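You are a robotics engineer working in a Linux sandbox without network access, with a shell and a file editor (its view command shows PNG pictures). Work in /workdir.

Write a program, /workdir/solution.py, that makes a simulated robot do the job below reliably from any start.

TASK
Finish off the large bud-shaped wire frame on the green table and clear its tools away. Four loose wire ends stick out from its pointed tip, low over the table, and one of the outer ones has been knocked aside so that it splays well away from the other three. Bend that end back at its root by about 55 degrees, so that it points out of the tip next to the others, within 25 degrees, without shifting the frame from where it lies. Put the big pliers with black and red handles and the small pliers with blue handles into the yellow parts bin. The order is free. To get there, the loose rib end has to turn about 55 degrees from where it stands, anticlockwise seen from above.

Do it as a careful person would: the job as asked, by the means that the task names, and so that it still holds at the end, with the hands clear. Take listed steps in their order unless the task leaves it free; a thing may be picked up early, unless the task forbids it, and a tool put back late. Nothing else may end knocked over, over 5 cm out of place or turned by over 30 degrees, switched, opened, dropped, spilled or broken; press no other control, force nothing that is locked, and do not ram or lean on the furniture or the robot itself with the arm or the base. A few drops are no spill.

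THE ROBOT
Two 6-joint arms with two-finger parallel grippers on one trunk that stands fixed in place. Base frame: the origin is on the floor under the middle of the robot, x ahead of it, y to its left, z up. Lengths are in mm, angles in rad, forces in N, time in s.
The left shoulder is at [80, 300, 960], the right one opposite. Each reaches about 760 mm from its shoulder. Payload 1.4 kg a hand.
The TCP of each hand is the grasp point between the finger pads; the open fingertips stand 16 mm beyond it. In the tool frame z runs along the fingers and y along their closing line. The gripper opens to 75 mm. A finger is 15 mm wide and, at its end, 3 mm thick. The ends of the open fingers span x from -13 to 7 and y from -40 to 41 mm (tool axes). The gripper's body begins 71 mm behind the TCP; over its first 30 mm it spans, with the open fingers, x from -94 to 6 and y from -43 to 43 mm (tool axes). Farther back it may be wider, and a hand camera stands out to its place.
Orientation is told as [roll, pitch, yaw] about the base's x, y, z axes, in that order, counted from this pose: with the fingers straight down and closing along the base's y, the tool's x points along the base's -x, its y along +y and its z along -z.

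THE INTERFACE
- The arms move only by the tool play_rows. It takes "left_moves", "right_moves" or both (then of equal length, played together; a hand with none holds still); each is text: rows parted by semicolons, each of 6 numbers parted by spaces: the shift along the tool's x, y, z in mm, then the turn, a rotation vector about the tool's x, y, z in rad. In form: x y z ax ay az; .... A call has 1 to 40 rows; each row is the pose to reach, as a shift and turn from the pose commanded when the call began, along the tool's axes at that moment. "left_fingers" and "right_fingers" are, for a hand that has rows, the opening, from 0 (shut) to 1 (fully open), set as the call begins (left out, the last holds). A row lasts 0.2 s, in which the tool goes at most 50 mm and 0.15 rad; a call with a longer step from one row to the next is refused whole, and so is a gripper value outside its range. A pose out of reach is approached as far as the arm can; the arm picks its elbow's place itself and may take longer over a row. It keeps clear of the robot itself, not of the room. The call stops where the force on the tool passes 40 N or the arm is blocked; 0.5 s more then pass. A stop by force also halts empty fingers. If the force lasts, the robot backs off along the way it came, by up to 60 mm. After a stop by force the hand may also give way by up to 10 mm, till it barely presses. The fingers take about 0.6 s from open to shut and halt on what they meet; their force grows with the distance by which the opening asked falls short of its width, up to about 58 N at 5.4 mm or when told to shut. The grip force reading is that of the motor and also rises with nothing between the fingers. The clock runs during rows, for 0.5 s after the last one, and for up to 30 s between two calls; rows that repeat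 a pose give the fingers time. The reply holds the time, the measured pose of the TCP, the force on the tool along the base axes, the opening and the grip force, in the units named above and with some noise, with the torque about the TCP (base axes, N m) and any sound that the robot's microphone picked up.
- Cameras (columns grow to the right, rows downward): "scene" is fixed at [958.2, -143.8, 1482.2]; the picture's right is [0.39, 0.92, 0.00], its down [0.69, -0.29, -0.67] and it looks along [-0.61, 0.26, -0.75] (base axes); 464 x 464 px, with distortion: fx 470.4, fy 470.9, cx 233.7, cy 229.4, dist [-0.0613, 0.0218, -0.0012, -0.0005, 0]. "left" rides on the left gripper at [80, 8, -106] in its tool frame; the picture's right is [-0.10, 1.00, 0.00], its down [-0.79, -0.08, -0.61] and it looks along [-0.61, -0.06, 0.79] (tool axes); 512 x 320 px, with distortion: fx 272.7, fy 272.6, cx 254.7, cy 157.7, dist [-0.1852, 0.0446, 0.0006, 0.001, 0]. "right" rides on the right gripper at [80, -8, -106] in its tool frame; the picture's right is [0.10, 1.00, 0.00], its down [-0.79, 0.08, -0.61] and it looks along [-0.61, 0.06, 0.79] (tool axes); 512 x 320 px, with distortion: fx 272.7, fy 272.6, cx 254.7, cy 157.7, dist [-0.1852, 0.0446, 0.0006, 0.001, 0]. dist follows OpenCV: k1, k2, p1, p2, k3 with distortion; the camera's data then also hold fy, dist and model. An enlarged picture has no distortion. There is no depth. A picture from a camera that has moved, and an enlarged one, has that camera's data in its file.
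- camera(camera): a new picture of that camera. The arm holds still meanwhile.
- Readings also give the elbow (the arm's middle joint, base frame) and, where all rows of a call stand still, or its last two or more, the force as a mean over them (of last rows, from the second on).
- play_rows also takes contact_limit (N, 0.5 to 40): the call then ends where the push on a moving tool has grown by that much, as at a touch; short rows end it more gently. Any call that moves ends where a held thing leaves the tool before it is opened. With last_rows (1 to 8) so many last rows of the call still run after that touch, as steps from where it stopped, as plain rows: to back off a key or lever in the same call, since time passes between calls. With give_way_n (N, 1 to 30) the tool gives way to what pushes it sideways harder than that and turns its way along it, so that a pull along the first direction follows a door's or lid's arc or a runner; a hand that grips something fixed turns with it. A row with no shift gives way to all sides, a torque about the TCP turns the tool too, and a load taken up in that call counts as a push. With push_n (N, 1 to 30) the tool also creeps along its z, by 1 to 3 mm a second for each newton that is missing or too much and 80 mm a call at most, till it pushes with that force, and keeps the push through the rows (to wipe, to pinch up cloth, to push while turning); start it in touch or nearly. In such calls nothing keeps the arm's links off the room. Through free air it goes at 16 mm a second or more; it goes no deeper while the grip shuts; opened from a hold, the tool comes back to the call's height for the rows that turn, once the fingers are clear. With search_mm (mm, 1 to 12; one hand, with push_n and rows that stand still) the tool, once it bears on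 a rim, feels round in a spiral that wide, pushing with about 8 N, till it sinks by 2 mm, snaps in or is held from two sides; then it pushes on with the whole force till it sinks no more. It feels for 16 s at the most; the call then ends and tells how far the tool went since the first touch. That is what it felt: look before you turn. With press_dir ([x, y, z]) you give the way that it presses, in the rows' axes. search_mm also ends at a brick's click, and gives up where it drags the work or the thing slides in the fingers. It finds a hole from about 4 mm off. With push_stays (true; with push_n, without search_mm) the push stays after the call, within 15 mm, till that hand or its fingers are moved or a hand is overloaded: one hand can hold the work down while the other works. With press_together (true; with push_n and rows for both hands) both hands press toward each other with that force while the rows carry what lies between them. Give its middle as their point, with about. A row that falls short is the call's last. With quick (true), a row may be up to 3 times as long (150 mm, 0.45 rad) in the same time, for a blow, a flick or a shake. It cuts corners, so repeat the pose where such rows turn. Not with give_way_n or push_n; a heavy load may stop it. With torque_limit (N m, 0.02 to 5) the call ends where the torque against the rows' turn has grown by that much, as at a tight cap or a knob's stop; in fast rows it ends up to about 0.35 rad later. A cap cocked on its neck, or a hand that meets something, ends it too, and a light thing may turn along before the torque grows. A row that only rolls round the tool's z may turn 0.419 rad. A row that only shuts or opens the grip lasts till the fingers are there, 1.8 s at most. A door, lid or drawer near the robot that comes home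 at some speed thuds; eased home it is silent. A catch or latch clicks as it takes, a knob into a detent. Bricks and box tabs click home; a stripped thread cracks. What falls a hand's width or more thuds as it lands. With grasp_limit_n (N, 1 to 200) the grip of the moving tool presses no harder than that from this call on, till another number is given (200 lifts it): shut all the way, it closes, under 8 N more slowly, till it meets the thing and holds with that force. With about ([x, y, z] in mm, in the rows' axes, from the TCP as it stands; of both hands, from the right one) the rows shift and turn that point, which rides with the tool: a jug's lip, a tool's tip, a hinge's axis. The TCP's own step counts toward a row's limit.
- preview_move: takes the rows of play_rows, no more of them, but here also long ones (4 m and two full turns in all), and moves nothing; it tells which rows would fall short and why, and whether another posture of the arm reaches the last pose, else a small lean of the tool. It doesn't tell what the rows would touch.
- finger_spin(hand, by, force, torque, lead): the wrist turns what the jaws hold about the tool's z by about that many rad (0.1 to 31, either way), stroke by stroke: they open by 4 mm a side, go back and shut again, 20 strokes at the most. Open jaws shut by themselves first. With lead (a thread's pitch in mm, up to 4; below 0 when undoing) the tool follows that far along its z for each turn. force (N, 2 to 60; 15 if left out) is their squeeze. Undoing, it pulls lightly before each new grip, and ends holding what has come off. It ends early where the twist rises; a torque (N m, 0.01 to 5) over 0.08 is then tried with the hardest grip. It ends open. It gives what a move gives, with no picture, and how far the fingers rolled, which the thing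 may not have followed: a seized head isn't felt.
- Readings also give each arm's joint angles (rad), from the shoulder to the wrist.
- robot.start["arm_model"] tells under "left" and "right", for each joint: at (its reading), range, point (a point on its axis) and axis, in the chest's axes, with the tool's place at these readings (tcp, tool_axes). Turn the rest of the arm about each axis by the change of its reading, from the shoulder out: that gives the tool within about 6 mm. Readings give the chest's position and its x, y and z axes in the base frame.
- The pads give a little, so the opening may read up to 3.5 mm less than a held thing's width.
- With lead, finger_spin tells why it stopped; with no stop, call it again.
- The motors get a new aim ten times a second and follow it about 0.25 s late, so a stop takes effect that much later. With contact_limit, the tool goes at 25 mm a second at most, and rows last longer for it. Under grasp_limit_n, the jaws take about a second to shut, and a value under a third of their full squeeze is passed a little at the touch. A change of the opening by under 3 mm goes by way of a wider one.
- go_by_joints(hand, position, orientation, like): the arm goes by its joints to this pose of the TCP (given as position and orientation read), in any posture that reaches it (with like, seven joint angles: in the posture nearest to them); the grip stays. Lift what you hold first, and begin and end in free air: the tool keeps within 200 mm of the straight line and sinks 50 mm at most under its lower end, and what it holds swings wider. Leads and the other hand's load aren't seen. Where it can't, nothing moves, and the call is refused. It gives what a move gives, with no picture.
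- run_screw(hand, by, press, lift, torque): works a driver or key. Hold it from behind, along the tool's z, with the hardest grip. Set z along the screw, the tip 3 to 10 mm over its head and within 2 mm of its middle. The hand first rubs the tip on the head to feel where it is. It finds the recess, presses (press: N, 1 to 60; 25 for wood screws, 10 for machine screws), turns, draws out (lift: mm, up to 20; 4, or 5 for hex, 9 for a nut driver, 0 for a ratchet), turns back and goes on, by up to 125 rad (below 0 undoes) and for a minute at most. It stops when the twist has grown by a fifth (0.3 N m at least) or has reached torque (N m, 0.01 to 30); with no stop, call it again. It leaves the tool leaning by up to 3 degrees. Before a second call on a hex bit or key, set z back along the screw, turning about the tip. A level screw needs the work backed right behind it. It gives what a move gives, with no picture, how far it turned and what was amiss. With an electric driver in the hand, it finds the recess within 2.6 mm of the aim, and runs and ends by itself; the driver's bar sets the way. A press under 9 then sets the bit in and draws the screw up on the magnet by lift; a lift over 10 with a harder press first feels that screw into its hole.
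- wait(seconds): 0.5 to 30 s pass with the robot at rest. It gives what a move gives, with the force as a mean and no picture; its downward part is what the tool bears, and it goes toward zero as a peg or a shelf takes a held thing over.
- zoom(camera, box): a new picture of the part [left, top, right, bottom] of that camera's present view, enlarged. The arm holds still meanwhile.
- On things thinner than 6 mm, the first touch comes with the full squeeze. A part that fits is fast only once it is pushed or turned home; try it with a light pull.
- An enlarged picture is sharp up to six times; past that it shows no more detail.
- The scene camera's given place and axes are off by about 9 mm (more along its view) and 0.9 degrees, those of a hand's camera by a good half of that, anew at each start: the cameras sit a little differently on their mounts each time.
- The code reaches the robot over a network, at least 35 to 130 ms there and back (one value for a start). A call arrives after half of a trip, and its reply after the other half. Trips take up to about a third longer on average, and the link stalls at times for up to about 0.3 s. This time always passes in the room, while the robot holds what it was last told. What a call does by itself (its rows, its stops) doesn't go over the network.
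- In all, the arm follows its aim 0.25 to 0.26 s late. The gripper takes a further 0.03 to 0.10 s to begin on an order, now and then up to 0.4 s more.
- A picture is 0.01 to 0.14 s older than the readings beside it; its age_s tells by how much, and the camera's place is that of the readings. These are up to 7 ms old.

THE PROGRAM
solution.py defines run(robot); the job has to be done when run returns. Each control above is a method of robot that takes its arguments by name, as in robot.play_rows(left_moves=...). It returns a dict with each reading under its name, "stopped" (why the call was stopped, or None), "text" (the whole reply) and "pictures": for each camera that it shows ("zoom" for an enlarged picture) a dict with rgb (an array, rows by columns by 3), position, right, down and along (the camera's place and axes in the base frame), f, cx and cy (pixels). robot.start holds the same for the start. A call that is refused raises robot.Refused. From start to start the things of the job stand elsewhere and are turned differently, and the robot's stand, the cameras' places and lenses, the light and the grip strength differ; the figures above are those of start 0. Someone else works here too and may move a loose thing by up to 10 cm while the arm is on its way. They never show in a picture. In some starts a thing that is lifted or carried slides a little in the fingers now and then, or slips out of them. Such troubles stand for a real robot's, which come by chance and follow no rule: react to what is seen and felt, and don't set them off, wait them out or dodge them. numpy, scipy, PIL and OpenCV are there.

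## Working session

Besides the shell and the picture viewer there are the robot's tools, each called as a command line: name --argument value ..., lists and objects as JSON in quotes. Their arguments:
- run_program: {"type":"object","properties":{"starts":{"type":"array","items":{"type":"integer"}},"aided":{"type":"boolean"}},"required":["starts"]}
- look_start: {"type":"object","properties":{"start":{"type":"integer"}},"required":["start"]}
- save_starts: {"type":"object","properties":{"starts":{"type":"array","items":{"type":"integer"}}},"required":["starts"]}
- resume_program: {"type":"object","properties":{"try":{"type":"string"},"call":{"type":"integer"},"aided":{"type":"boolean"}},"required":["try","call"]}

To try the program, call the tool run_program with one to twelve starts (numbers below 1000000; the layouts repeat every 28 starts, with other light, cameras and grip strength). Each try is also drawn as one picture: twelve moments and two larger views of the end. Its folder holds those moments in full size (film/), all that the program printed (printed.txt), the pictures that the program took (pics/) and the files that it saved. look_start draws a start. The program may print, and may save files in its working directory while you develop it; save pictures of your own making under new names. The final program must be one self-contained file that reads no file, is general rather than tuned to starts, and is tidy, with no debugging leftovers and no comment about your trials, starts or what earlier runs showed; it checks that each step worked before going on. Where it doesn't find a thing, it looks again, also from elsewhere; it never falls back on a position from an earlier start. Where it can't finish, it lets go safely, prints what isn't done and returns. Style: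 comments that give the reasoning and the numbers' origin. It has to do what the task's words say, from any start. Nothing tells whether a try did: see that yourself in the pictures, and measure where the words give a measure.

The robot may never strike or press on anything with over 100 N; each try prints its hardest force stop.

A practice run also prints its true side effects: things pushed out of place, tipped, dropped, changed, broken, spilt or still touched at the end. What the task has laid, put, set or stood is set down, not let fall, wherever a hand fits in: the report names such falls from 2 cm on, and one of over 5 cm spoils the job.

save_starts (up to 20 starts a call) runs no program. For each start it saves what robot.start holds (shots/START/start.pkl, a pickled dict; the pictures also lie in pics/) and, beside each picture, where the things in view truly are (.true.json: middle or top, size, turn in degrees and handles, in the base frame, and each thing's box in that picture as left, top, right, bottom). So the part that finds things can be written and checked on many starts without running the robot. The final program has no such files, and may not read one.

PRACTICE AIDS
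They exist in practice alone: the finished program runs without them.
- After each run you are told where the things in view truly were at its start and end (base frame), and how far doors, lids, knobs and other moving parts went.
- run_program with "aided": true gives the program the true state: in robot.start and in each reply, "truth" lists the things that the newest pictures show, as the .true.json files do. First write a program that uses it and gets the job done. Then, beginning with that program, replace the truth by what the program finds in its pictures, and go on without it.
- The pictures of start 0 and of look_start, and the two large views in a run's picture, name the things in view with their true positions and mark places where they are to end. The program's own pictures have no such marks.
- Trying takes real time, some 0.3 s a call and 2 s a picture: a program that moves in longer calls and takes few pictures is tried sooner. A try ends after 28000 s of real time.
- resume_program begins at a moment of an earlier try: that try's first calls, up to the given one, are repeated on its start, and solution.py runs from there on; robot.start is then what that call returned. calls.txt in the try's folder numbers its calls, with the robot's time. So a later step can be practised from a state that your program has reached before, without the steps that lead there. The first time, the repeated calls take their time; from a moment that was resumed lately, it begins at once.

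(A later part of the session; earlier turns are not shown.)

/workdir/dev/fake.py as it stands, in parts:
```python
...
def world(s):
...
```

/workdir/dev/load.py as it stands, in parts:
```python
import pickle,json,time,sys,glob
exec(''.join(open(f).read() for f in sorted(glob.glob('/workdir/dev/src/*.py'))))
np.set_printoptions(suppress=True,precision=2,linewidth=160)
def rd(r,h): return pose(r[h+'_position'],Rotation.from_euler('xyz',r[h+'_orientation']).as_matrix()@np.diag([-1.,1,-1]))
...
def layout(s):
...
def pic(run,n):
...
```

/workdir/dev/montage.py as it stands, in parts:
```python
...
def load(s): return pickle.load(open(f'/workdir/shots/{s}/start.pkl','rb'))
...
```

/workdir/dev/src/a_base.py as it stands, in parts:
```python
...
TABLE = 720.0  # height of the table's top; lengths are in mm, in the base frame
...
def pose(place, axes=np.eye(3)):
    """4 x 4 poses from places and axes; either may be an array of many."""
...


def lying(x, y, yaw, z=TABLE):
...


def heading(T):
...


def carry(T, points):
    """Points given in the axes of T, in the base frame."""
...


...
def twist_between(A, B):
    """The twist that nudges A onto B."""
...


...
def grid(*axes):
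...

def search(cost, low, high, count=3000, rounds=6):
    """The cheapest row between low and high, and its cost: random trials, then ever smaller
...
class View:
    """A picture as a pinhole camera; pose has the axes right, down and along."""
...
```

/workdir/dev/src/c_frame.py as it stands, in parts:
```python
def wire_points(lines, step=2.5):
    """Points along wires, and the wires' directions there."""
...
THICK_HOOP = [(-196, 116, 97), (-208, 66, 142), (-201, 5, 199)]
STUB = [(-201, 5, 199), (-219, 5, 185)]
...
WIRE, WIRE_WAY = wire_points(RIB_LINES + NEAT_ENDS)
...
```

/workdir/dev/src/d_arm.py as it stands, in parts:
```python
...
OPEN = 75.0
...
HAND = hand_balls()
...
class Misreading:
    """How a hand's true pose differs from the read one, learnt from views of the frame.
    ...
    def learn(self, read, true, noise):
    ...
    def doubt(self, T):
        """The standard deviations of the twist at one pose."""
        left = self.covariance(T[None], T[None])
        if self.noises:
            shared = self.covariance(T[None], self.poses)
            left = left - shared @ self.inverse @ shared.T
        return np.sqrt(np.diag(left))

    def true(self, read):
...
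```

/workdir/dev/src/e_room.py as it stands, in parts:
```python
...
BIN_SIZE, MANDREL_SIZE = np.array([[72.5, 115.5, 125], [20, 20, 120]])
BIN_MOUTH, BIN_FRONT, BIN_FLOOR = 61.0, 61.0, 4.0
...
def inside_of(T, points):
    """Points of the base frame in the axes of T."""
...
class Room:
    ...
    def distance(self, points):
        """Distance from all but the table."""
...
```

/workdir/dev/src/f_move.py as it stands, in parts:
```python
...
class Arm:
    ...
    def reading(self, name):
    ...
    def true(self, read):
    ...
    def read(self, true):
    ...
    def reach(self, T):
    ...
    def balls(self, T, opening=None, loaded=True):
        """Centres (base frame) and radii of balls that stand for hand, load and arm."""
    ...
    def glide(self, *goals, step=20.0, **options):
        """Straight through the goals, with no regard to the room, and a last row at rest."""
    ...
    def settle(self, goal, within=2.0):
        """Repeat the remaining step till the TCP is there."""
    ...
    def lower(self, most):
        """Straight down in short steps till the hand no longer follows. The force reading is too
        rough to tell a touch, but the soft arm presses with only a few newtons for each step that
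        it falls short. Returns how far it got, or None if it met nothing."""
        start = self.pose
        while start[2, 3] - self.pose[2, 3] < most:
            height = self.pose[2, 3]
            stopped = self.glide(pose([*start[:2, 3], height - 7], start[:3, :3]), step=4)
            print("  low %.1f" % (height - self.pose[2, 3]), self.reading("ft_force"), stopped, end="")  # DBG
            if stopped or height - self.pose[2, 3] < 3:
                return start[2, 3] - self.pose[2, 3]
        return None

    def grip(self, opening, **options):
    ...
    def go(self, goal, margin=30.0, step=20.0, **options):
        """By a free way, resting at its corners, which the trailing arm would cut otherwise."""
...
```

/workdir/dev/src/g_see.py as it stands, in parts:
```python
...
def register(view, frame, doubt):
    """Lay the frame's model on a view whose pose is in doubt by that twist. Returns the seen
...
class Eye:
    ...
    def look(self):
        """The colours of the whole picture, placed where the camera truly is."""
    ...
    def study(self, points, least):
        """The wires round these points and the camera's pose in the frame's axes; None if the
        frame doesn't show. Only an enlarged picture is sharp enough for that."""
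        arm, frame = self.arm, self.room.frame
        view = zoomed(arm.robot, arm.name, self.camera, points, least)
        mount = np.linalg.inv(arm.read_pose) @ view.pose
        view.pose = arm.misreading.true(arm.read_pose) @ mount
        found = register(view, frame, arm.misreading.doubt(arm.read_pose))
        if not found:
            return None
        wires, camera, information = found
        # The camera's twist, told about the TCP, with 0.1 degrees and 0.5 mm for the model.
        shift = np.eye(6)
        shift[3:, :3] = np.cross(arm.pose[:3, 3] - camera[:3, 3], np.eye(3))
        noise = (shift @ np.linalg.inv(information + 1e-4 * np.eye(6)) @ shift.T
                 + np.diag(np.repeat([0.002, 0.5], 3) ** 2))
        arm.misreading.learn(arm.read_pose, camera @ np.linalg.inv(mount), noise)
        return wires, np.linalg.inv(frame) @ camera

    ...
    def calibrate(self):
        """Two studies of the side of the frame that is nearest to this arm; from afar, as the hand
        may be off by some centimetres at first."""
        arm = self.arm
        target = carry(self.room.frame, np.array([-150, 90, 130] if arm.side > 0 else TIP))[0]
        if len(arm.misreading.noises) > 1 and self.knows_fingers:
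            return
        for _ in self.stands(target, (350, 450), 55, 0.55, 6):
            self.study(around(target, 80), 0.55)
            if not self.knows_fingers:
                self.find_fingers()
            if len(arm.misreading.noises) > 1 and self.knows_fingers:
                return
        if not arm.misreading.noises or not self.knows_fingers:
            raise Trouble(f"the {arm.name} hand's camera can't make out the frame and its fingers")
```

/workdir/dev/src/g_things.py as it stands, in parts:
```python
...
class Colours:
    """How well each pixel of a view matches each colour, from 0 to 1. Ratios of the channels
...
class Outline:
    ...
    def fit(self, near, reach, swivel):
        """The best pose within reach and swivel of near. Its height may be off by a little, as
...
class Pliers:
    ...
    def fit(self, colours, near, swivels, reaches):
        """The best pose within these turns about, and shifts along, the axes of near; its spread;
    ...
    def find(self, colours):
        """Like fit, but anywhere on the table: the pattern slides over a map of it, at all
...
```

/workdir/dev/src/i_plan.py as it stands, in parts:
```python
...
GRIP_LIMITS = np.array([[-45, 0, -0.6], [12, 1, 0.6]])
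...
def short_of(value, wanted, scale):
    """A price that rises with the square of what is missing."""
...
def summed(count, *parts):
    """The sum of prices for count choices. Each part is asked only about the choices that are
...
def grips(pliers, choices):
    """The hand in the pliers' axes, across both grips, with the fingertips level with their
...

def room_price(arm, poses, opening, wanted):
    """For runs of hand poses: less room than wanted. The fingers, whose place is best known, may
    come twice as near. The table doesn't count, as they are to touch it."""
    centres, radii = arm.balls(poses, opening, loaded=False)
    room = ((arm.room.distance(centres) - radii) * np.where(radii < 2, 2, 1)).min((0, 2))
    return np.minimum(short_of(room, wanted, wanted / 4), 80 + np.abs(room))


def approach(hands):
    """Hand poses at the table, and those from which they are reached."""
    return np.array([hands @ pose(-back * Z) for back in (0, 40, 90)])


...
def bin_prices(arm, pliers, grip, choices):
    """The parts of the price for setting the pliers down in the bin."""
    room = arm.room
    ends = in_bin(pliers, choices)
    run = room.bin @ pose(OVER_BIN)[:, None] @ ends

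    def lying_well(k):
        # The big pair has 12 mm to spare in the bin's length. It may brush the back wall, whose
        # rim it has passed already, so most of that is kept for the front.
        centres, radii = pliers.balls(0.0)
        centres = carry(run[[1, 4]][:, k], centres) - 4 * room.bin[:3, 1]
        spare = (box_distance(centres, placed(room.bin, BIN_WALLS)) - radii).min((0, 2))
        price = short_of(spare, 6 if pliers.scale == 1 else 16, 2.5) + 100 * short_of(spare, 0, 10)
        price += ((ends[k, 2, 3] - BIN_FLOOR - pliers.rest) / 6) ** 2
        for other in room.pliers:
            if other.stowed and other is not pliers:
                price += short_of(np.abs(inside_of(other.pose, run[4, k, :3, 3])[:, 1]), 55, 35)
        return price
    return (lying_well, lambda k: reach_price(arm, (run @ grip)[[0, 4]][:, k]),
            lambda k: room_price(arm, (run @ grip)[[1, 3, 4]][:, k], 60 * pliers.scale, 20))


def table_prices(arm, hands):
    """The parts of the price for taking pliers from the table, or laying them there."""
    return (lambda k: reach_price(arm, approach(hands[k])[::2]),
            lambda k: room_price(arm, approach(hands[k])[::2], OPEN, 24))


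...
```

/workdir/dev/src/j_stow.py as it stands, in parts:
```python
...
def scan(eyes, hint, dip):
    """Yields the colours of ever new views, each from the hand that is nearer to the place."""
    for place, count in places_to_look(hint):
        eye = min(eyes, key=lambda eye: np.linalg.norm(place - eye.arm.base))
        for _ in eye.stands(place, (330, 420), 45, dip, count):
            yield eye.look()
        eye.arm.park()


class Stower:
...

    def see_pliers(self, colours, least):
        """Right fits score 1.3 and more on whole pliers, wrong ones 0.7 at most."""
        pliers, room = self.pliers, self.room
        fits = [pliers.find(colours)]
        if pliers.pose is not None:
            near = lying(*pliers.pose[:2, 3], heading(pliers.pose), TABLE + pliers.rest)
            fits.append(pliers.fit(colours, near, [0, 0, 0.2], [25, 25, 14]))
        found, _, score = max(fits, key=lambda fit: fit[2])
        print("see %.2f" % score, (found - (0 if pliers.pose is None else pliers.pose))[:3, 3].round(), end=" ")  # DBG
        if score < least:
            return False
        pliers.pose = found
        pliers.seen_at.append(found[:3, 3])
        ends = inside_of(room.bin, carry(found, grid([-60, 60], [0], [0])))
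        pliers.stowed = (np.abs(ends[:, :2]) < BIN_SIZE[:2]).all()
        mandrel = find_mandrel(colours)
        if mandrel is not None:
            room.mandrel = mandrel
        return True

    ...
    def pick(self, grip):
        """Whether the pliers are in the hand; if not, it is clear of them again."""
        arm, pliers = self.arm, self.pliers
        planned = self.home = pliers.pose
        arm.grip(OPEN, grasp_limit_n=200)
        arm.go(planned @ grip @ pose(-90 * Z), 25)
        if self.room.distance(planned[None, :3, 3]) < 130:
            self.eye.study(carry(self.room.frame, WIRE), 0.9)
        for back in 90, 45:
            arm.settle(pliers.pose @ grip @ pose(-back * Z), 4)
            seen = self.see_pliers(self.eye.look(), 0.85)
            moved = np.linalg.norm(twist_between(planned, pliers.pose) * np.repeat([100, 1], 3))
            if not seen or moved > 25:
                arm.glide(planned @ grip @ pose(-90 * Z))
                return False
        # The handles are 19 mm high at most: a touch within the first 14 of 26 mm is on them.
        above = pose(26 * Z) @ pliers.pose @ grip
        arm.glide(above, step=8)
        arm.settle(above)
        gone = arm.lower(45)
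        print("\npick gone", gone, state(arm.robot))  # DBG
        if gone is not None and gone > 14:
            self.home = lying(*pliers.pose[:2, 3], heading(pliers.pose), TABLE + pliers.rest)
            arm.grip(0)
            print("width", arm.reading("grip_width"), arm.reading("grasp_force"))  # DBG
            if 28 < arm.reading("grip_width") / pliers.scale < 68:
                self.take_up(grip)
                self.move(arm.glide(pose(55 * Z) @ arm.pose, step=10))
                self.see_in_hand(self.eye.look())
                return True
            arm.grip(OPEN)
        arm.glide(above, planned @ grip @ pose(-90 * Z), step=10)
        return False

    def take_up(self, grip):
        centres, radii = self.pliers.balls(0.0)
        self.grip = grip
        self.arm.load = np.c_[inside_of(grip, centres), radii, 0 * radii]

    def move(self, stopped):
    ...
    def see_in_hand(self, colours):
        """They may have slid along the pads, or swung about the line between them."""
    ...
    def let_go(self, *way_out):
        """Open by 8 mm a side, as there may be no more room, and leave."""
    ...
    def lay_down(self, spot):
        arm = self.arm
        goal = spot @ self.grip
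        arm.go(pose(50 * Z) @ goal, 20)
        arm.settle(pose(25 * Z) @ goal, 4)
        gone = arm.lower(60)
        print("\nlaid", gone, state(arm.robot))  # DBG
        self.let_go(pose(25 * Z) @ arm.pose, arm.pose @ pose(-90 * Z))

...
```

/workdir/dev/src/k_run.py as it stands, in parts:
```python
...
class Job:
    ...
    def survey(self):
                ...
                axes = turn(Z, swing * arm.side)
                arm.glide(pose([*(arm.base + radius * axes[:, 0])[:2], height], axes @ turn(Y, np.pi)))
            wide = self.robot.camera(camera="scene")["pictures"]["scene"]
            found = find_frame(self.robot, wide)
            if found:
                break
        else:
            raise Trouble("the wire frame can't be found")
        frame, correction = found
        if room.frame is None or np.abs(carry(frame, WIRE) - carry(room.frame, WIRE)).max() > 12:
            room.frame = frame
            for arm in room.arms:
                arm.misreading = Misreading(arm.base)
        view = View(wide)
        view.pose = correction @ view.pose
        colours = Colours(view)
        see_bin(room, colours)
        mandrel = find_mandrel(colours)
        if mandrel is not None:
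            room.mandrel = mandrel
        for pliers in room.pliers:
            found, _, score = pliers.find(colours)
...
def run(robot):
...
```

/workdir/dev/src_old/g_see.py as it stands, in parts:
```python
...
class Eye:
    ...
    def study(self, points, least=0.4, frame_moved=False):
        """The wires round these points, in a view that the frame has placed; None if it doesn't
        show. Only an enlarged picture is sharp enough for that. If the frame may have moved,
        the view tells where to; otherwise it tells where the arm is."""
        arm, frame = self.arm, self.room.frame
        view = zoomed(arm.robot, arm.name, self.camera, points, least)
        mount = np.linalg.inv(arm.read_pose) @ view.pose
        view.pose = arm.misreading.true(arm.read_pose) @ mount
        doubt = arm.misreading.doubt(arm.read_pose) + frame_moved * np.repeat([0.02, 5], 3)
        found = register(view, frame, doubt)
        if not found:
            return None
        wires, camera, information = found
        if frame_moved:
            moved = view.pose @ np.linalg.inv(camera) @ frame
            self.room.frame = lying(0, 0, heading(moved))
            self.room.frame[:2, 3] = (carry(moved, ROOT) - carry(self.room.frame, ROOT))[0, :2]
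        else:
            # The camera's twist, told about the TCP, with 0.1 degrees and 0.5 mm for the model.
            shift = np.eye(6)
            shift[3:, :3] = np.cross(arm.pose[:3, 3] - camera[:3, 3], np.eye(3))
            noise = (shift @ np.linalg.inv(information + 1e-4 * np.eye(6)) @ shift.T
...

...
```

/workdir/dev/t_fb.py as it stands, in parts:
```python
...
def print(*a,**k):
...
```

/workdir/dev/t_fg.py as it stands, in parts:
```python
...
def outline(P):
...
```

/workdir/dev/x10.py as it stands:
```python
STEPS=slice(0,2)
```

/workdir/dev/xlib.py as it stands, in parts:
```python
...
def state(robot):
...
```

View /workdir/viz/a.png

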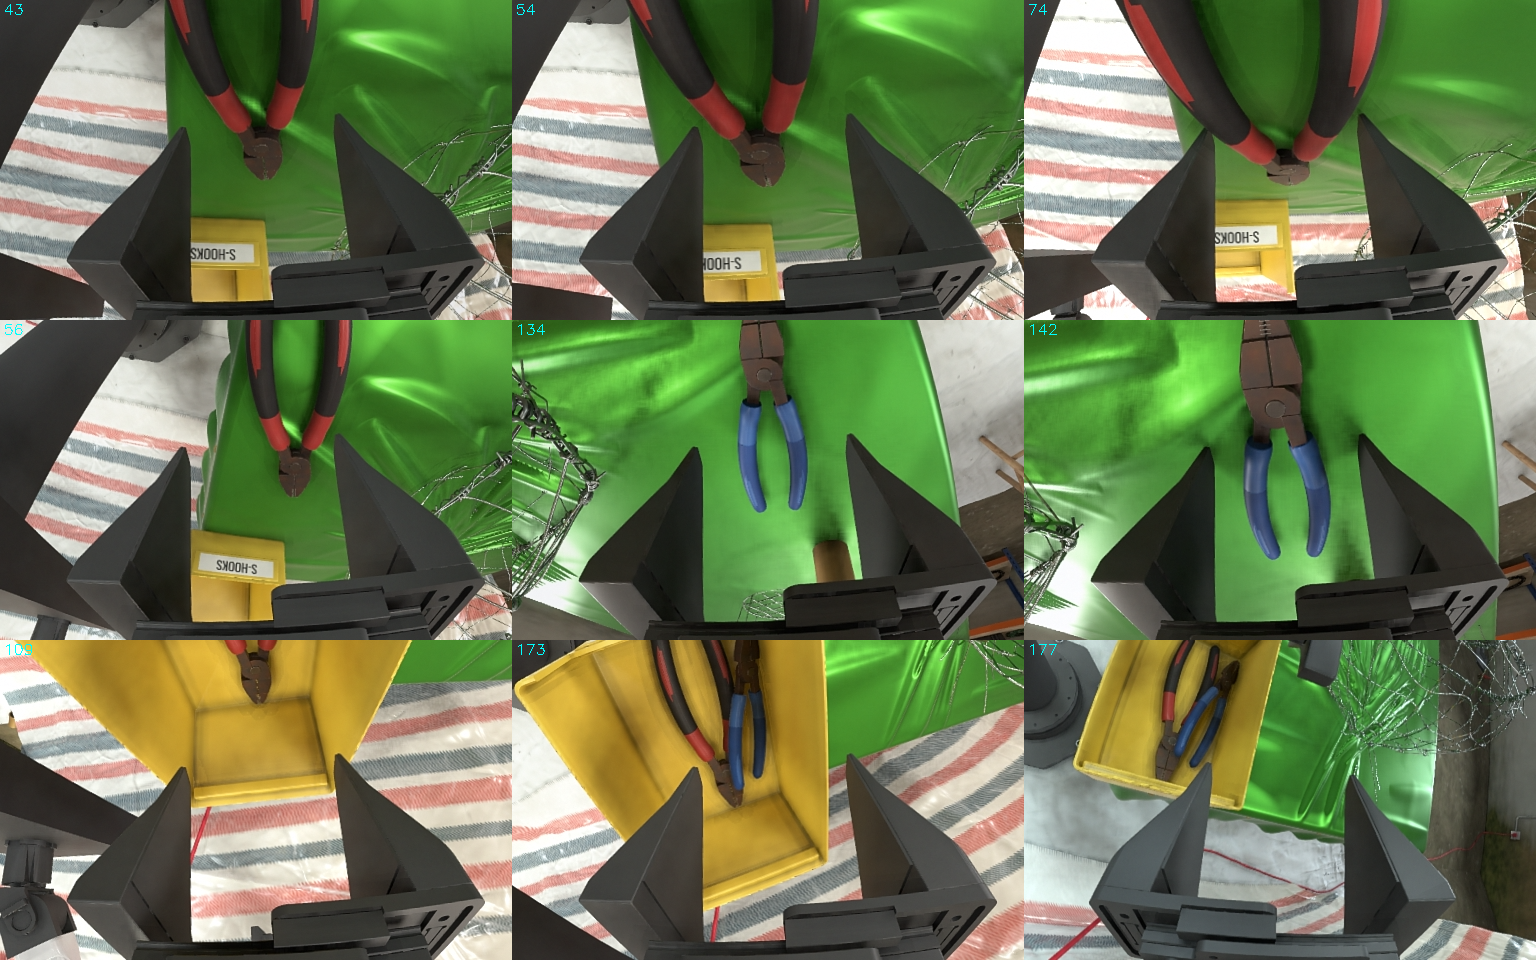

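```bash
cd /workdir; ls runs/023_start0; cat > dev/t.py <<'E'
exec(open('/workdir/dev/load.py').read())
r='023_start0'
import pickle
st=pickle.load(open('/workdir/shots/0/start.pkl','rb'))
mount=np.linalg.inv(rd(st,'left'))@View(st['pictures']['left']).pose
room,T0,C=layout(0); print(C, room.pliers[0].pose[:3,3])
p=room.pliers[0]
for n in (43,54,65,74):
    v=View(pic(r,n)); T=v.pose@np.linalg.inv(mount)
    f,sp,sc=p.fit(Colours(v),p.pose,[.08,.08,.1],[25,25,25])
    corr=p.pose@np.linalg.inv(f)
    f2,sp,sc2=p.fit(Colours(v),p.pose,[0,0,.1],[25,25,25])
    for name,Tt in(('read',T),('corr',corr@T),('corr2',p.pose@np.linalg.inv(f2)@T)):
        Tt=Tt@pose([9.1,2.1,-4.6])
        pts=carry(Tt,HAND[:,:3]+75*HAND[:,4:]*Y)
        room.target=p
        d=room.distance(pts)-HAND[:,3]
        w=cKDTree(carry(room.frame,np.r_[WIRE,wire_points([THICK_HOOP,STUB])[0]])).query(pts)[0]-HAND[:,3]
        k=d.argmin(); print(n,name,round(sc,2),round(sc2,2),Tt[:3,3],'gap',d[k].round(1),HAND[k],inside_of(room.frame,pts[k]),'wire',w.min().round(1))
E
python3 dev/t.py; python3 - <<'E'
import cv2
a=cv2.imread('/workdir/runs/023_start0/pics/054_left.png'); cv2.imwrite('/workdir/viz/a.png',cv2.resize(a,None,fx=2.5,fy=2.5,interpolation=cv2.INTER_CUBIC))
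E
```

```text
calls.txt
film
film.png
pics
printed.txt
solution.py
[681.  84.] [396.82 218.07 729.5 ]
43 read 1.69 1.7 [394.13 233.4  774.12] gap 18.0 [-92.   24.  -50.    1.    0.5] [-211.17  100.99  135.8 ] wire 19.6
43 corr 1.69 1.7 [389.93 238.89 776.69] gap 25.2 [-92.   24.  -50.    1.    0.5] [-215.   107.1  138.4] wire 26.9
43 corr2 1.69 1.7 [390.23 239.08 774.12] gap 24.3 [-92.   24.  -50.    1.    0.5] [-213.22  109.68  135.8 ] wire 26.2
54 read 1.64 1.65 [407.26 215.37 753.65] gap -3.4 [-92.   24.  -50.    1.    0.5] [-202.11   83.68  119.33] wire 2.8
54 corr 1.64 1.65 [407.22 220.57 757.05] gap -6.0 [-92.   24.  -50.    1.    0.5] [-196.07   90.42  118.15] wire 1.7
54 corr2 1.64 1.65 [403.77 223.86 756.38] gap 3.6 [-92.   24.  -50.    1.    0.5] [-203.7    95.13  122.05] wire 4.1
65 read 1.67 1.72 [387.43 243.9  767.68] gap 46.2 [-92.   24.  -50.    1.    0.5] [-222.58  132.32  142.26] wire 49.1
65 corr 1.67 1.72 [377.97 253.23 772.92] gap 65.2 [-92.   24.  -50.    1.    0.5] [-237.82  140.1   151.13] wire 67.0
65 corr2 1.67 1.72 [384.07 247.79 768.56] gap 52.0 [-92.   24.  -50.    1.    0.5] [-224.94  138.95  143.15] wire 55.1
74 read 1.49 1.52 [395.63 226.89 734.52] gap 18.2 [-92.   24.  -50.    1.    0.5] [-215.31  114.41  109.52] wire 18.2
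74 corr 1.49 1.52 [391.66 237.91 738.47] gap 25.3 [-92.   24.  -50.    1.    0.5] [-217.42  124.38  111.76] wire 25.3
74 corr2 1.49 1.52 [393.37 231.51 733.81] gap 22.2 [-92.   24.  -50.    1.    0.5] [-216.39  122.13  108.82] wire 22.4
```

View /workdir/viz/a.png

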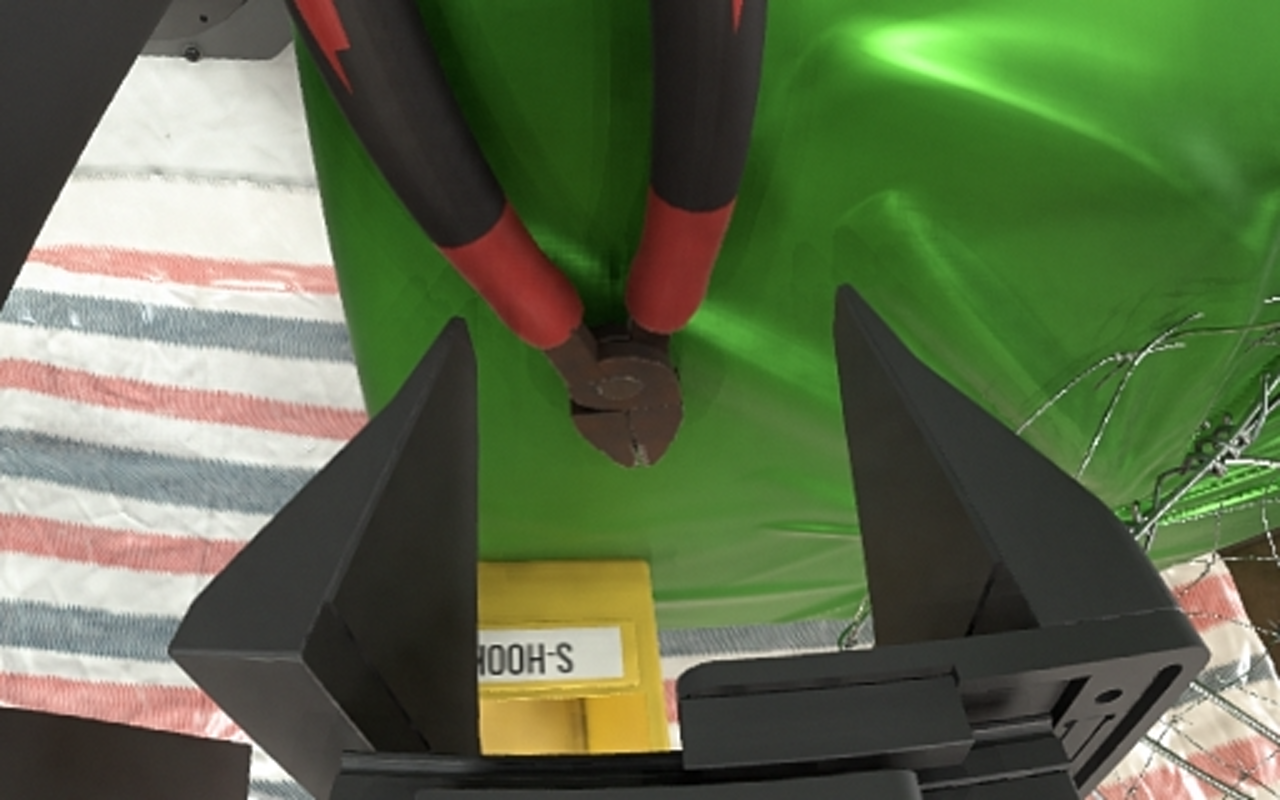

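```bash
cd /workdir; cat > dev/t.py <<'E'
exec(open('/workdir/dev/load.py').read())
r='023_start0'
room,T0,C=layout(0)
big,blue=room.pliers
B=lying(407,-132,np.radians(-90),733); L=lying(418,-123,np.radians(87),750)
import os
ns=[int(os.path.basename(f)[:3]) for f in sorted(glob.glob(f'runs/{r}/pics/*.png')) if ('left' in f or 'right' in f)]
for n in [28,109,111]+[k for k in ns if k>=173][:16]:
    try: v=View(pic(r,n))
    except Exception as e: continue
    c=Colours(v)
    out=[]
    for p,near in((big,B),(blue,L)):
        f,sp,sc=p.fit(c,near,[.4,.2,.2],[25,30,20]); f2,_,sc2=p.find(c)
        out.append('%.2f (%.2f) %s'%(sc,sc2,(f-near)[:3,3].round()))
    print(n,v.pose[:3,3].round(),*out)
E
OMP_NUM_THREADS=1 timeout 280 python3 dev/t.py
```

```text
28 [ 297. -284. 1041.] -0.00 (0.26) [-0. -0. -0.] -0.00 (0.35) [-0.  0.  0.]
109 [412.  14. 934.] 0.98 (0.93) [  5. -25.  -4.] 0.19 (0.35) [-30. -22.   3.]
111 [ 299. -311. 1070.] 1.76 (1.74) [ -6.  -1. -18.] 0.37 (0.70) [-18.  23.  -8.]
173 [401.  -4. 991.] 1.40 (1.37) [ 5. -3. -1.] 1.01 (0.87) [30. -2.  3.]
177 [ 366. -264. 1076.] 1.31 (1.29) [-5. -2. -0.] 1.12 (0.89) [ 21.  -1. -20.]
183 [ 427.  262. 1083.] 0.18 (0.33) [21.  3.  0.] 0.20 (0.35) [13. -5.  0.]
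187 [ 306.  345. 1076.] 0.03 (0.25) [29. 25. -8.] -0.00 (0.38) [-0. -0.  0.]
190 [ 287. -294. 1073.] 1.32 (1.31) [ -8.  -0. -12.] 0.94 (0.66) [ 15.  -3. -17.]
194 [ 316.  361. 1069.] -0.00 (0.33) [ 0.  0. -0.] -0.00 (0.28) [-0. -0. -0.]
197 [ 271. -402. 1060.] 1.15 (1.14) [-21.  -7.  -3.] 0.69 (0.59) [-23.   5. -15.]
213 [ 327. -391. 1048.] 1.06 (1.04) [-13. -11.  -0.] 0.75 (0.64) [ 10. -10. -16.]
217 [ 330. -265. 1062.] 1.42 (1.40) [ -4.  -1. -15.] 1.07 (0.79) [ 19.  -5. -18.]
219 [ 271.  -96. 1039.] 1.46 (1.46) [-2. -1. 11.] 0.65 (0.71) [-2.  0. -9.]
222 [ 305.  307. 1031.] 1.09 (0.99) [-23. -20. -17.] 0.45 (0.45) [ -7.  13. -11.]
225 [ 332.  358. 1060.] 0.04 (0.35) [12. 25. -8.] 0.03 (0.37) [ 31.  23. -16.]
229 [ 322. -278. 1048.] 1.35 (1.35) [ -1.  -1. -10.] 1.08 (0.83) [ 24.  -3. -19.]
232 [ 313.  410. 1044.] -0.00 (0.34) [ 0.  0. -0.] -0.00 (0.24) [-0. -0. -0.]
235 [ 305. -412. 1047.] 1.00 (0.98) [-15.  -1. -17.] 0.66 (0.59) [-21.   1. -17.]
240 [ 310. -302. 1068.] 1.33 (1.30) [-10.  -2.  -8.] 1.06 (0.81) [ 16.  -2. -20.]
```

```bash
cd /workdir; python3 - <<'E'
import re
def sub(f,a,b):
    p='dev/src/'+f; s=open(p).read(); assert s.count(a)==1,(f,a,s.count(a)); open(p,'w').write(s.replace(a,b))
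# planner
sub('i_plan.py','''def room_price(arm, poses, opening, wanted):
    """For runs of hand poses: less room than wanted. The fingers, whose place is best known, may
    come twice as near. The table doesn't count, as they are to touch it."""
    centres, radii = arm.balls(poses, opening, loaded=False)
    room = ((arm.room.distance(centres) - radii) * np.where(radii < 2, 2, 1)).min((0, 2))
    return np.minimum(short_of(room, wanted, wanted / 4), 80 + np.abs(room))


def approach(hands):
    """Hand poses at the table, and those from which they are reached."""
    return np.array([hands @ pose(-back * Z) for back in (0, 40, 90)])
''','''def room_price(arm, poses, opening, for_fingers, for_rest):
    """For runs of hand poses: less room than wanted for the fingers and for the rest of the arm.
    No room at all costs 80. The table doesn't count, as the fingers are to touch it."""
    centres, radii = arm.balls(poses, opening, loaded=False)
    wanted = np.where(radii < 2, for_fingers, for_rest)
    share = ((arm.room.distance(centres) - radii) / wanted).min((0, 2))
    return np.minimum(short_of(share, 1, 0.25) + short_of(share, 0.4, 0.05), 90 + 20 * np.abs(share))


def approach(hands):
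    """From hand poses at the table straight up to over the handles, then back along the fingers."""
    return np.array([hands, *(pose(26 * Z) @ hands @ pose(-back * Z) for back in (0, 22, 65))])
''')
sub('i_plan.py','''        price += ((ends[k, 2, 3] - BIN_FLOOR - pliers.rest) / 6) ** 2
        for other in room.pliers:
            if other.stowed and other is not pliers:
                price += short_of(np.abs(inside_of(other.pose, run[4, k, :3, 3])[:, 1]), 55, 35)
        return price
''','''        return price + ((ends[k, 2, 3] - BIN_FLOOR - pliers.rest) / 6) ** 2 + (ends[k, 0, 3] / 30) ** 2
''')
sub('i_plan.py','60 * pliers.scale, 20))','60 * pliers.scale, 13, 20))')
sub('i_plan.py','''approach(hands[k])[::2]),
            lambda k: room_price(arm, approach(hands[k])[::2], OPEN, 24))''','''approach(hands[k])[::3]),
            lambda k: room_price(arm, approach(hands[k])[[0, 1, 3]], OPEN, 22, 26))''')
# lower
sub('f_move.py','''        start = self.pose
        while start[2, 3] - self.pose[2, 3] < most:
''','''        start, first = self.pose, True
        while start[2, 3] - self.pose[2, 3] < most:
''')
sub('f_move.py','''            if stopped or height - self.pose[2, 3] < 3:
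                return start[2, 3] - self.pose[2, 3]
''','''            if stopped or (height - self.pose[2, 3] < 3 and not first):
                return start[2, 3] - self.pose[2, 3]
            first = False  # that step may have gone into the joints' friction
''')
# gate
sub('d_arm.py','''        """The standard deviations of the twist at one pose."""''','''        """The covariance of the twist at one pose."""''')
sub('d_arm.py','''        return np.sqrt(np.diag(left))
''','''        return left
''')
sub('g_see.py','''        found = register(view, frame, arm.misreading.doubt(arm.read_pose))
''','''        doubt = arm.misreading.doubt(arm.read_pose)
        found = register(view, frame, np.sqrt(np.diag(doubt)))
''')
sub('g_see.py','''        arm.misreading.learn(arm.read_pose, camera @ np.linalg.inv(mount), noise)
''','''        hand = camera @ np.linalg.inv(mount)
        surprise = twist_between(arm.misreading.true(arm.read_pose), hand)
        print("chi %.0f" % (surprise @ np.linalg.solve(doubt + noise, surprise)), end=" ")  # DBG
        if surprise @ np.linalg.solve(doubt + noise, surprise) > 60:
            return None  # so far from all that is known that the model lies on the wrong wires
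        arm.misreading.learn(arm.read_pose, hand, noise)
''')
# stower
sub('j_stow.py','''            yield eye.look()
''','''            eye.study(carry(eye.room.frame, WIRE), 0.5)
            yield eye.look()
''')
sub('j_stow.py','''        found, _, score = max(fits, key=lambda fit: fit[2])
''','''            if self.inside_bin(pliers.pose):
                # There they may lie aslant, and on the other pair, which spoils their outline.
                found, spread, score = pliers.fit(colours, pliers.pose, [0.4, 0.2, 0.2], [25, 30, 20])
                fits.append((found, spread, score + 0.3))
        found, _, score = max(fits, key=lambda fit: fit[2])
''')
sub('j_stow.py','''        ends = inside_of(room.bin, carry(found, grid([-60, 60], [0], [0])))
        pliers.stowed = (np.abs(ends[:, :2]) < BIN_SIZE[:2]).all()
''','''        pliers.stowed = self.inside_bin(found)
        print(found[:3, 3].round(), end=" ")  # DBG
''')
sub('j_stow.py','''    def see_pliers(self''','''    def inside_bin(self, lies):
        ends = inside_of(self.room.bin, carry(lies, grid([-60, 60], [0], [0])))
        return (np.abs(ends) < BIN_SIZE * [1, 1, 0.6]).all()

    def see_pliers(self''')
s=open('dev/src/j_stow.py').read()
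a=s.index('        planned = self.home = pliers.pose'); b=s.index('    def take_up')
s=s[:a]+'''        planned = self.home = pliers.pose
        hover = approach(planned @ grip)[3]
        arm.grip(OPEN, grasp_limit_n=200)
        arm.go(hover, 25)
        for stage in 3, 2:
            arm.settle(approach(pliers.pose @ grip)[stage], 4)
            seen = self.see_pliers(self.eye.look(), 0.85)
            moved = np.linalg.norm(twist_between(planned, pliers.pose) * np.repeat([100, 1], 3))
            if not seen or moved > 25:
                arm.glide(hover)
                return False
        _, above, behind, _ = approach(pliers.pose @ grip)
        arm.settle(above)
        gone = arm.lower(45)
        print("\\npick gone", gone, state(arm.robot))  # DBG
        # The handles are 19 mm high at most: a touch within the first 14 of 26 mm is on them.
        if gone is not None and gone > 14:
            self.home = lying(*pliers.pose[:2, 3], heading(pliers.pose), TABLE + pliers.rest)
            arm.grip(0)
            print("width", arm.reading("grip_width"), arm.reading("grasp_force"))  # DBG
            if 28 < arm.reading("grip_width") / pliers.scale < 68:
                self.take_up(grip)
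                self.move(arm.glide(above, pose(10 * Z) @ behind, step=10))
                self.see_in_hand(self.eye.look())
                return True
            arm.grip(OPEN)
        arm.glide(above, hover, step=10)
        return False

'''+s[b:]
open('dev/src/j_stow.py','w').write(s)
sub('j_stow.py','''        arm.go(pose(50 * Z) @ goal, 20)
        arm.settle(pose(25 * Z) @ goal, 4)
''','''        _, above, behind, _ = approach(goal)
        arm.go(pose(10 * Z) @ behind, 20)
        arm.settle(above, 4)
''')
sub('j_stow.py','self.let_go(pose(25 * Z) @ arm.pose, arm.pose @ pose(-90 * Z))','self.let_go(*approach(arm.pose)[1:])')
sub('k_run.py','''        frame, correction = found
        if room.frame is None or np.abs(carry(frame, WIRE) - carry(room.frame, WIRE)).max() > 12:
            room.frame = frame
            for arm in room.arms:
                arm.misreading = Misreading(arm.base)
''','''        room.frame, correction = found
        for arm in room.arms:
            arm.misreading = Misreading(arm.base)  # it is told relative to the frame
''')
sub('g_see.py','''        if len(arm.misreading.noises) > 1 and self.knows_fingers:
            return
        for _ in self''','''        for _ in self''')
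E
cat dev/t_pp.py; echo 'STEPS=slice(0,3)' > dev/x10.py; dev/build.sh "xlib.py x10.py"
```

```text
exec(open('/workdir/dev/fake.py').read())
for s in map(int,sys.argv[1:]):
    room,rb,L,R,T,C=world(s)
    for p in room.pliers:
        room.target=p; o='%2d %-4s'%(s,p.name); t0=time.time(); best=1e9
        for arm in(L,R):
            c,price=plan_stowing(arm,p,p.pose)[0]; best=min(best,price)
            o+=' | %s %5.1f '%(arm.name[0],price)
            if price<100: o+='s%2.0f f%d p%3.0f xy%3.0f,%3.0f e%d '%(c[0],c[1],np.degrees(c[2]),c[3],c[4],round(c[5]))+str(np.degrees(c[6:]).round().astype(int).tolist())
        o+=' %.0fs'%(time.time()-t0)
        if best>7:
            for arm in(L,R):
                for c,price in plan_stowing(arm,p,None):
                    if price<7:
                        g,spot,pr=plan_relay(L,p,arm,grips(p,c[:3])[0]); o+='\n      relay %s%d %.1f+%.1f %s %.0f %.0fs'%(arm.name[0],c[1],price,pr,spot[:2,3].round(),np.degrees(heading(spot)),time.time()-t0)
        print(o,flush=True); p.pose=None
1955 ../solution.py
```

```bash
cd /workdir; cat dev/fake.py; (OMP_NUM_THREADS=1 timeout 280 python3 dev/t_pp.py 0 1 2 3 4 5 6 7 8 9 10 11 12 13 > /tmp/a.txt 2>&1 &  OMP_NUM_THREADS=1 timeout 280 python3 dev/t_pp.py 14 15 16 17 18 19 20 21 22 23 24 25 26 27 > /tmp/b.txt 2>&1; wait); cat /tmp/a.txt /tmp/b.txt | cut -c1-100 | sed 's/ | r 1[0-9][0-9][0-9].*//'
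```

```text
exec(open('/workdir/dev/load.py').read())
class Fake:
    def __init__(s,start):
        s.start=pickle.load(open(f'/workdir/shots/{start}/start.pkl','rb')); s.cmd={h:rd(s.start,h) for h in('left','right')}; s.w={'left':75,'right':75}; s.rows=0; s.calls=0
    def play_rows(s,**kw):
        s.calls+=1
        for h in s.cmd:
            if h+'_moves' in kw:
                R=np.array([r.split() for r in kw[h+'_moves'].split(';')],float); s.rows+=len(R)
                d=np.diff(np.vstack([0*R[:1],R]),axis=0); assert np.linalg.norm(d[:,:3],axis=1).max()<50 and np.linalg.norm(d[:,3:],axis=1).max()<0.15,(d.round(2))
                s.cmd[h]=s.cmd[h]@pose(R[-1,:3],rot(R[-1,3:]))
            if h+'_fingers' in kw: s.w[h]=75*kw[h+'_fingers']
        r={'stopped':None}
        for h in s.cmd:
            r[h+'_position']=s.cmd[h][:3,3]; r[h+'_orientation']=Rotation.from_matrix(s.cmd[h][:3,:3]*[-1,1,-1]).as_euler('xyz'); r[h+'_grip_width']=s.w[h]; r[h+'_grasp_force']=0
        return r
def state(r): return ''
def world(s):
    room,T,C=layout(s); rb=Fake(s); return room,rb,Arm(rb,'left',room),Arm(rb,'right',room),T,C
 0 big  | l   4.2 s 1 f0 p-34 xy  5,  4 e1 [0, -2, -5]
 0 blue | l   1.3 s11 f1 p-26 xy -1, -4 e0 [2, 1, 0]
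 1 big  | l  99.0 s 8 f1 p-22 xy  4,  6 e1 [11, 3, -18] | r   1.1 s 9 f1 p-24 xy  3,  4 e0 [-1, 1, 2
 1 blue | l 101.8 
      relay r1 0.0+6.1 [431.  75.] 112 7s
      relay r0 0.0+9.8 [438.  57.] 142 9s
 2 big  | l  38.8 s10 f1 p -8 xy 16, 23 e1 [-8, -4, -13]
      relay r1 0.0+33.6 [343.  96.] -129 8s
      relay r0 0.4+12.7 [393. 113.] 23 10s
 2 blue | l  10.5 s12 f1 p-21 xy -4, 18 e1 [1, -11, -5]
      relay r1 0.0+32.0 [346.  96.] -131 7s
      relay r0 0.0+41.5 [390. 112.] 168 8s
 3 big  | l   3.8 s 1 f0 p-25 xy -3,  3 e1 [0, -5, 4] | r   0.5 s 5 f0 p -5 xy  6,  4 e1 [1, -1, -5]
 3 blue | l  37.1 s 8 f0 p  9 xy  2,-17 e0 [-24, -9, -18]
      relay l1 1.1+1.4 [433. 309.] -107 6s
      relay l0 1.5+1.5 [415. 277.] 73 9s
      relay r1 0.0+2.7 [367.  70.] -95 14s
      relay r0 0.0+2.5 [363.  80.] 78 16s
 4 big  | l   0.2 s 8 f0 p-10 xy  2,  4 e1 [0, 1, -2] | r  16.9 s11 f1 p-13 xy -1,  5 e1 [-1, -11, -
 4 blue | l   1.8 s 1 f1 p  4 xy -9, -7 e0 [0, 2, -9]
 5 big  | l 101.2  | r 100.4  2s
      relay l1 1.3+5.8 [392. 138.] 76 5s
      relay l0 3.2+5.8 [393. 154.] 66 8s
      relay r1 0.2+11.3 [343.  47.] -102 13s
      relay r0 0.6+18.9 [352.  74.] 85 14s
 5 blue | l   2.4 s11 f1 p-34 xy -1, -4 e0 [2, 1, -2]
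 6 big  | l   3.6 s 0 f0 p-27 xy-16,  4 e1 [4, 4, 13] | r  97.2 s 4 f1 p -8 xy -6,  4 e0 [2, -2, -6]
 6 blue | l   1.6 s 3 f0 p-26 xy -5, -6 e1 [1, -2, 5]
 7 big  | l   1.9 s11 f1 p-16 xy -5,  4 e0 [1, 0, -5] | r  18.6 s12 f1 p-21 xy  5,  9 e1 [-2, -9, -7
 7 blue | l   0.5 s 7 f0 p-15 xy -2, -1 e1 [1, -1, 4]
 8 big  | l   1.0 s 4 f0 p -4 xy -6,  4 e1 [0, -2, 5] | r   8.2 s 7 f1 p -4 xy-13,  2 e1 [-2, -9, 11
 8 blue | l   1.7 s10 f1 p-29 xy -4,  1 e0 [0, 1, -2]
 9 big  | l   5.9 s10 f1 p  8 xy -5,  3 e0 [-1, 4, -7]
 9 blue | l   0.7 s 9 f0 p -5 xy-10, -5 e1 [1, 1, 10]
10 big  | l  92.4 s 4 f0 p-12 xy-23,  3 e1 [-2, -9, 18] | r 101.5  3s
      relay l1 1.5+3.1 [386.  59.] 78 7s
      relay l0 3.4+2.3 [394. 104.] -113 10s
      relay r1 0.1+6.4 [376.  59.] -111 16s
      relay r0 0.3+12.6 [362.  50.] 67 17s
10 blue | l   1.0 s 9 f1 p-22 xy -2, -5 e0 [4, 3, -2]
11 big  | l  55.3 s12 f0 p-16 xy  4,  5 e1 [-2, -2, -3]
      relay l1 0.1+3.7 [418. 264.] 83 10s
      relay l0 0.3+3.7 [416. 263.] 82 14s
      relay r0 0.7+215.3 [419. -35.] 71 18s
      relay r1 0.8+115.0 [398. 150.] -7 19s
11 blue | l   0.0 s 8 f1 p -1 xy -1, -5 e0 [0, 1, -3]
12 big  | l  96.8 s 6 f1 p 17 xy -5, -8 e0 [-28, 5, 17] | r   0.6 s 6 f1 p-16 xy -3,  4 e0 [0, 1, -3
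12 blue | l  12.9 s10 f1 p-17 xy 26, 19 e1 [-12, -9, -17]
      relay r1 0.0+6.7 [368.  66.] -154 8s
      relay r0 0.0+5.8 [340. 105.] 70 9s
13 big  | l   0.4 s 8 f0 p-11 xy  3,  4 e1 [-1, 1, -4] | r   6.3 s 9 f1 p -4 xy -4,  4 e1 [-3, -8, 5
13 blue | l   0.0 s 7 f1 p -3 xy -2,  8 e0 [-1, 1, -3]
14 big  | l   0.7 s 5 f1 p-16 xy -6,  4 e0 [2, 0, -6] | r   2.3 s 2 f0 p -2 xy  3,  4 e1 [2, -2, -2]
14 blue | l   0.4 s 9 f1 p-13 xy -3, -7 e0 [-1, 2, -4]
15 big  | l   3.0 s 5 f0 p-21 xy-15,  4 e1 [0, -2, 13] | r   5.2 s 1 f1 p-15 xy  6,  4 e0 [3, -4, 5]
15 blue | l   0.9 s10 f1 p-19 xy-10, -7 e0 [4, 2, -8]
16 big  | l   1.1 s11 f1 p-22 xy -6,  3 e0 [2, 0, -6] | r   0.3 s 9 f0 p  2 xy  1,  4 e0 [0, 3, 1] 3
16 blue | l   0.5 s 4 f0 p-13 xy -3, -3 e1 [0, 0, 3]
17 big  | l   5.9 s 0 f0 p-33 xy  1,  4 e1 [0, -3, 0] | r  10.0 s 9 f1 p-23 xy -9,  2 e0 [9, 2, -7] 
17 blue | l   1.2 s 4 f0 p-23 xy -7, -6 e1 [2, -1, 7]
18 big  | l   4.5 s 5 f0 p-23 xy -6,  3 e1 [0, -4, 6] | r   1.4 s11 f1 p -9 xy -2,  4 e0 [1, -4, -2]
18 blue | l   1.0 s10 f1 p-20 xy -9, -6 e0 [3, 3, -7]
19 big  | l   0.2 s 8 f1 p -8 xy -7,  4 e0 [1, 0, -7] | r   4.2 s 0 f0 p -8 xy 14,  5 e1 [3, 5, -11]
19 blue | l   0.1 s 7 f0 p -6 xy -3, -6 e1 [1, -1, 4]
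20 big  | l   4.0 s11 f1 p-33 xy 20,  2 e0 [-9, 5, 13] | r   0.2 s 5 f0 p -6 xy  4,  4 e1 [0, -1, -4
20 blue | l   5.3 s 6 f0 p-33 xy 19, -6 e1 [-8, -5, -14]
21 big  | l   0.1 s10 f1 p -6 xy  0,  4 e0 [0, -2, 0] | r  12.2 s10 f1 p-13 xy  4,  7 e1 [3, -11, -2
21 blue | l   6.7 s12 f1 p-34 xy -2,  1 e0 [5, -1, 0]
22 big  | l  98.3 s 8 f1 p  4 xy -8,  4 e0 [-1, 3, -8] | r 131.8  4s
      relay l0 0.1+103.1 [354. 161.] -111 9s
      relay l1 0.2+36.3 [351. 169.] -106 12s
      relay r1 0.2+74.5 [332.  70.] -86 16s
      relay r0 0.3+146.0 [357. 104.] 169 18s
22 blue | l   0.0 s 8 f1 p -1 xy -1, -1 e0 [-1, 1, -2]
23 big  | l   0.1 s10 f1 p -1 xy -5,  4 e0 [0, 1, -5] | r  20.7 s 6 f1 p-13 xy -0,  7 e1 [-3, -11, -
23 blue | l   0.0 s 8 f0 p -3 xy -2, -6 e1 [0, -1, 3]
24 big  | l   8.6 s 8 f1 p-28 xy-18,  3 e0 [6, 4, -13] | r   8.9 s11 f1 p-28 xy-11,  2 e0 [10, 0, -8
      relay l1 2.5+2.3 [459. 150.] 75 7s
      relay l0 5.8+2.3 [458. 156.] 68 10s
      relay r1 0.1+5.4 [424.  46.] -56 15s
      relay r0 0.3+2.8 [397.  74.] 85 17s
24 blue | l   2.1 s10 f1 p-29 xy-19, -7 e0 [7, 2, -13]
25 big  | l   0.7 s 1 f0 p-13 xy -3,  4 e1 [1, 0, 4] | r   6.1 s 9 f1 p-10 xy 22,  3 e0 [4, -4, 17] 
25 blue | l   0.1 s 7 f1 p -7 xy -6, -7 e0 [-2, 1, -4]
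26 big  | l   4.3 s 1 f0 p-34 xy -7,  3 e1 [0, -2, 4] | r   5.2 s 7 f1 p-16 xy  0,  3 e0 [3, -3, -1]
26 blue | l   2.8 s12 f1 p-34 xy -1,  2 e0 [-2, 2, -1]
27 big  | l  12.6 s 5 f0 p  5 xy  1,  2 e1 [0, -8, 1] | r 113.7  4s
      relay l1 0.1+0.6 [344. 196.] 74 10s
      relay l0 0.2+0.6 [346. 191.] 84 13s
      relay r1 0.2+65.7 [318. 135.] -38 18s
      relay r0 0.3+69.3 [252.  86.] 78 20s
27 blue | l 104.3 
      relay l1 0.0+104.8 [374. 404.] -94 6s
      relay l0 0.0+104.6 [417. 426.] -40 9s
      relay r0 0.1+121.7 [333. 152.] -62 13s
      relay r1 0.1+113.1 [336. 113.] -47 15s
```

```bash
cd /workdir; cat > dev/t.py <<'E'
exec(open('/workdir/dev/fake.py').read())
ims=[]
for s,k in((27,1),(22,0),(5,0),(10,0),(11,0),(2,0)):
    room,rb,L,R,T,C=world(s); p=room.pliers[k]; room.target=p
    print(s,C,'pl',p.pose[:2,3].round(),np.degrees(heading(p.pose)).round(),'rel',(p.pose[:2,3]-C).round(),'bin',room.bin[:2,3].round(),np.degrees(heading(room.bin)).round(),'mandrel',room.mandrel[:2,3], 'other',room.pliers[1-k].pose[:2,3].round())
    for arm in(L,):
      for side in 0,1:
        def cost(c):
            g,pr=grips(p,c); return pr+summed(len(c),*table_prices(arm,p.pose@g))
        lim=GRIP_LIMITS.copy(); lim[:,1]=side
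        c,pr=search(cost,*lim); g=grips(p,c)[0]
        ce,ra=arm.balls(approach(p.pose@g),75,False); d=room.distance(ce)-ra; i=np.unravel_index(d.argmin(),d.shape)
        print('   ',side,c,round(pr,1),'reach',arm.reach(approach(p.pose@g)).min().round(2),'gap',d.min().round(),i,ra[i[1]],ce[i].round())
    ims.append(cv2.imread(f'shots/{s}/pics/000_scene.png'))
cv2.imwrite('viz/a.png',np.vstack([np.hstack(ims[:3]),np.hstack(ims[3:])]))
E
rm -f viz/a.png; OMP_NUM_THREADS=1 timeout 280 python3 dev/t.py
```

```text
27 [638. 134.] pl [374. 473.] -3.0 rel [-264.  339.] bin [352. -90.] -180.0 mandrel [442. 530.] other [367. 191.]
    0 [5.67 0.   0.03] 104.2 reach 0.61 gap -16.0 (np.int64(2), np.int64(39)) 1.0 [437. 525. 825.]
    1 [-43.15   1.     0.6 ] 488.0 reach -0.24 gap -60.0 (np.int64(3), np.int64(153)) 36.0 [181. 504. 942.]
22 [648. 150.] pl [393. 218.] -92.0 rel [-255.   68.] bin [370. -80.] -180.0 mandrel [452. 546.] other [470. 417.]
    0 [12.   0.   0.6] 96.2 reach 0.31 gap -5.0 (np.int64(0), np.int64(153)) 36.0 [408.  58. 846.]
    1 [-41.54   1.     0.54] 24.9 reach 0.65 gap 9.0 (np.int64(1), np.int64(65)) 1.0 [457. 281. 813.]
5 [680.  34.] pl [422. 140.] -94.0 rel [-258.  106.] bin [ 394. -190.] -180.0 mandrel [484. 430.] other [413. 368.]
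    0 [-45.    0.   -0.6] 76.7 reach 0.42 gap 2.0 (np.int64(0), np.int64(34)) 1.0 [485. 147. 828.]
    1 [-6.54  1.    0.6 ] 5.7 reach 0.5 gap 14.0 (np.int64(1), np.int64(65)) 1.0 [486. 170. 812.]
10 [683.  34.] pl [412.  91.] -112.0 rel [-271.   57.] bin [ 397. -190.] -180.0 mandrel [487. 430.] other [477. 286.]
    0 [9.96 0.   0.27] 0.5 reach 0.46 gap 21.0 (np.int64(2), np.int64(25)) 1.0 [460.  48. 836.]
    1 [12.    1.    0.22] 92.2 reach 0.49 gap -12.0 (np.int64(2), np.int64(72)) 1.0 [495. 133. 820.]
11 [706. 184.] pl [440. 259.] -102.0 rel [-266.   75.] bin [420. -39.] -180.0 mandrel [510. 580.] other [395. 515.]
    0 [12.    0.    0.57] 3.6 reach 0.55 gap 15.0 (np.int64(1), np.int64(25)) 1.0 [493. 210. 813.]
    1 [-42.21   1.     0.6 ] 25.7 reach 0.21 gap 9.0 (np.int64(1), np.int64(65)) 1.0 [515. 315. 812.]
2 [706. 134.] pl [425. 222.] -84.0 rel [-281.   88.] bin [399. -89.] 0.0 mandrel [510. 530.] other [466. 402.]
    0 [ 5.37  0.   -0.23] 6.1 reach 0.76 gap 5.0 (np.int64(2), np.int64(34)) 1.0 [494. 160. 854.]
    1 [3.85 1.   0.31] 1.1 reach 0.4 gap 19.0 (np.int64(1), np.int64(65)) 1.0 [486. 234. 815.]
```

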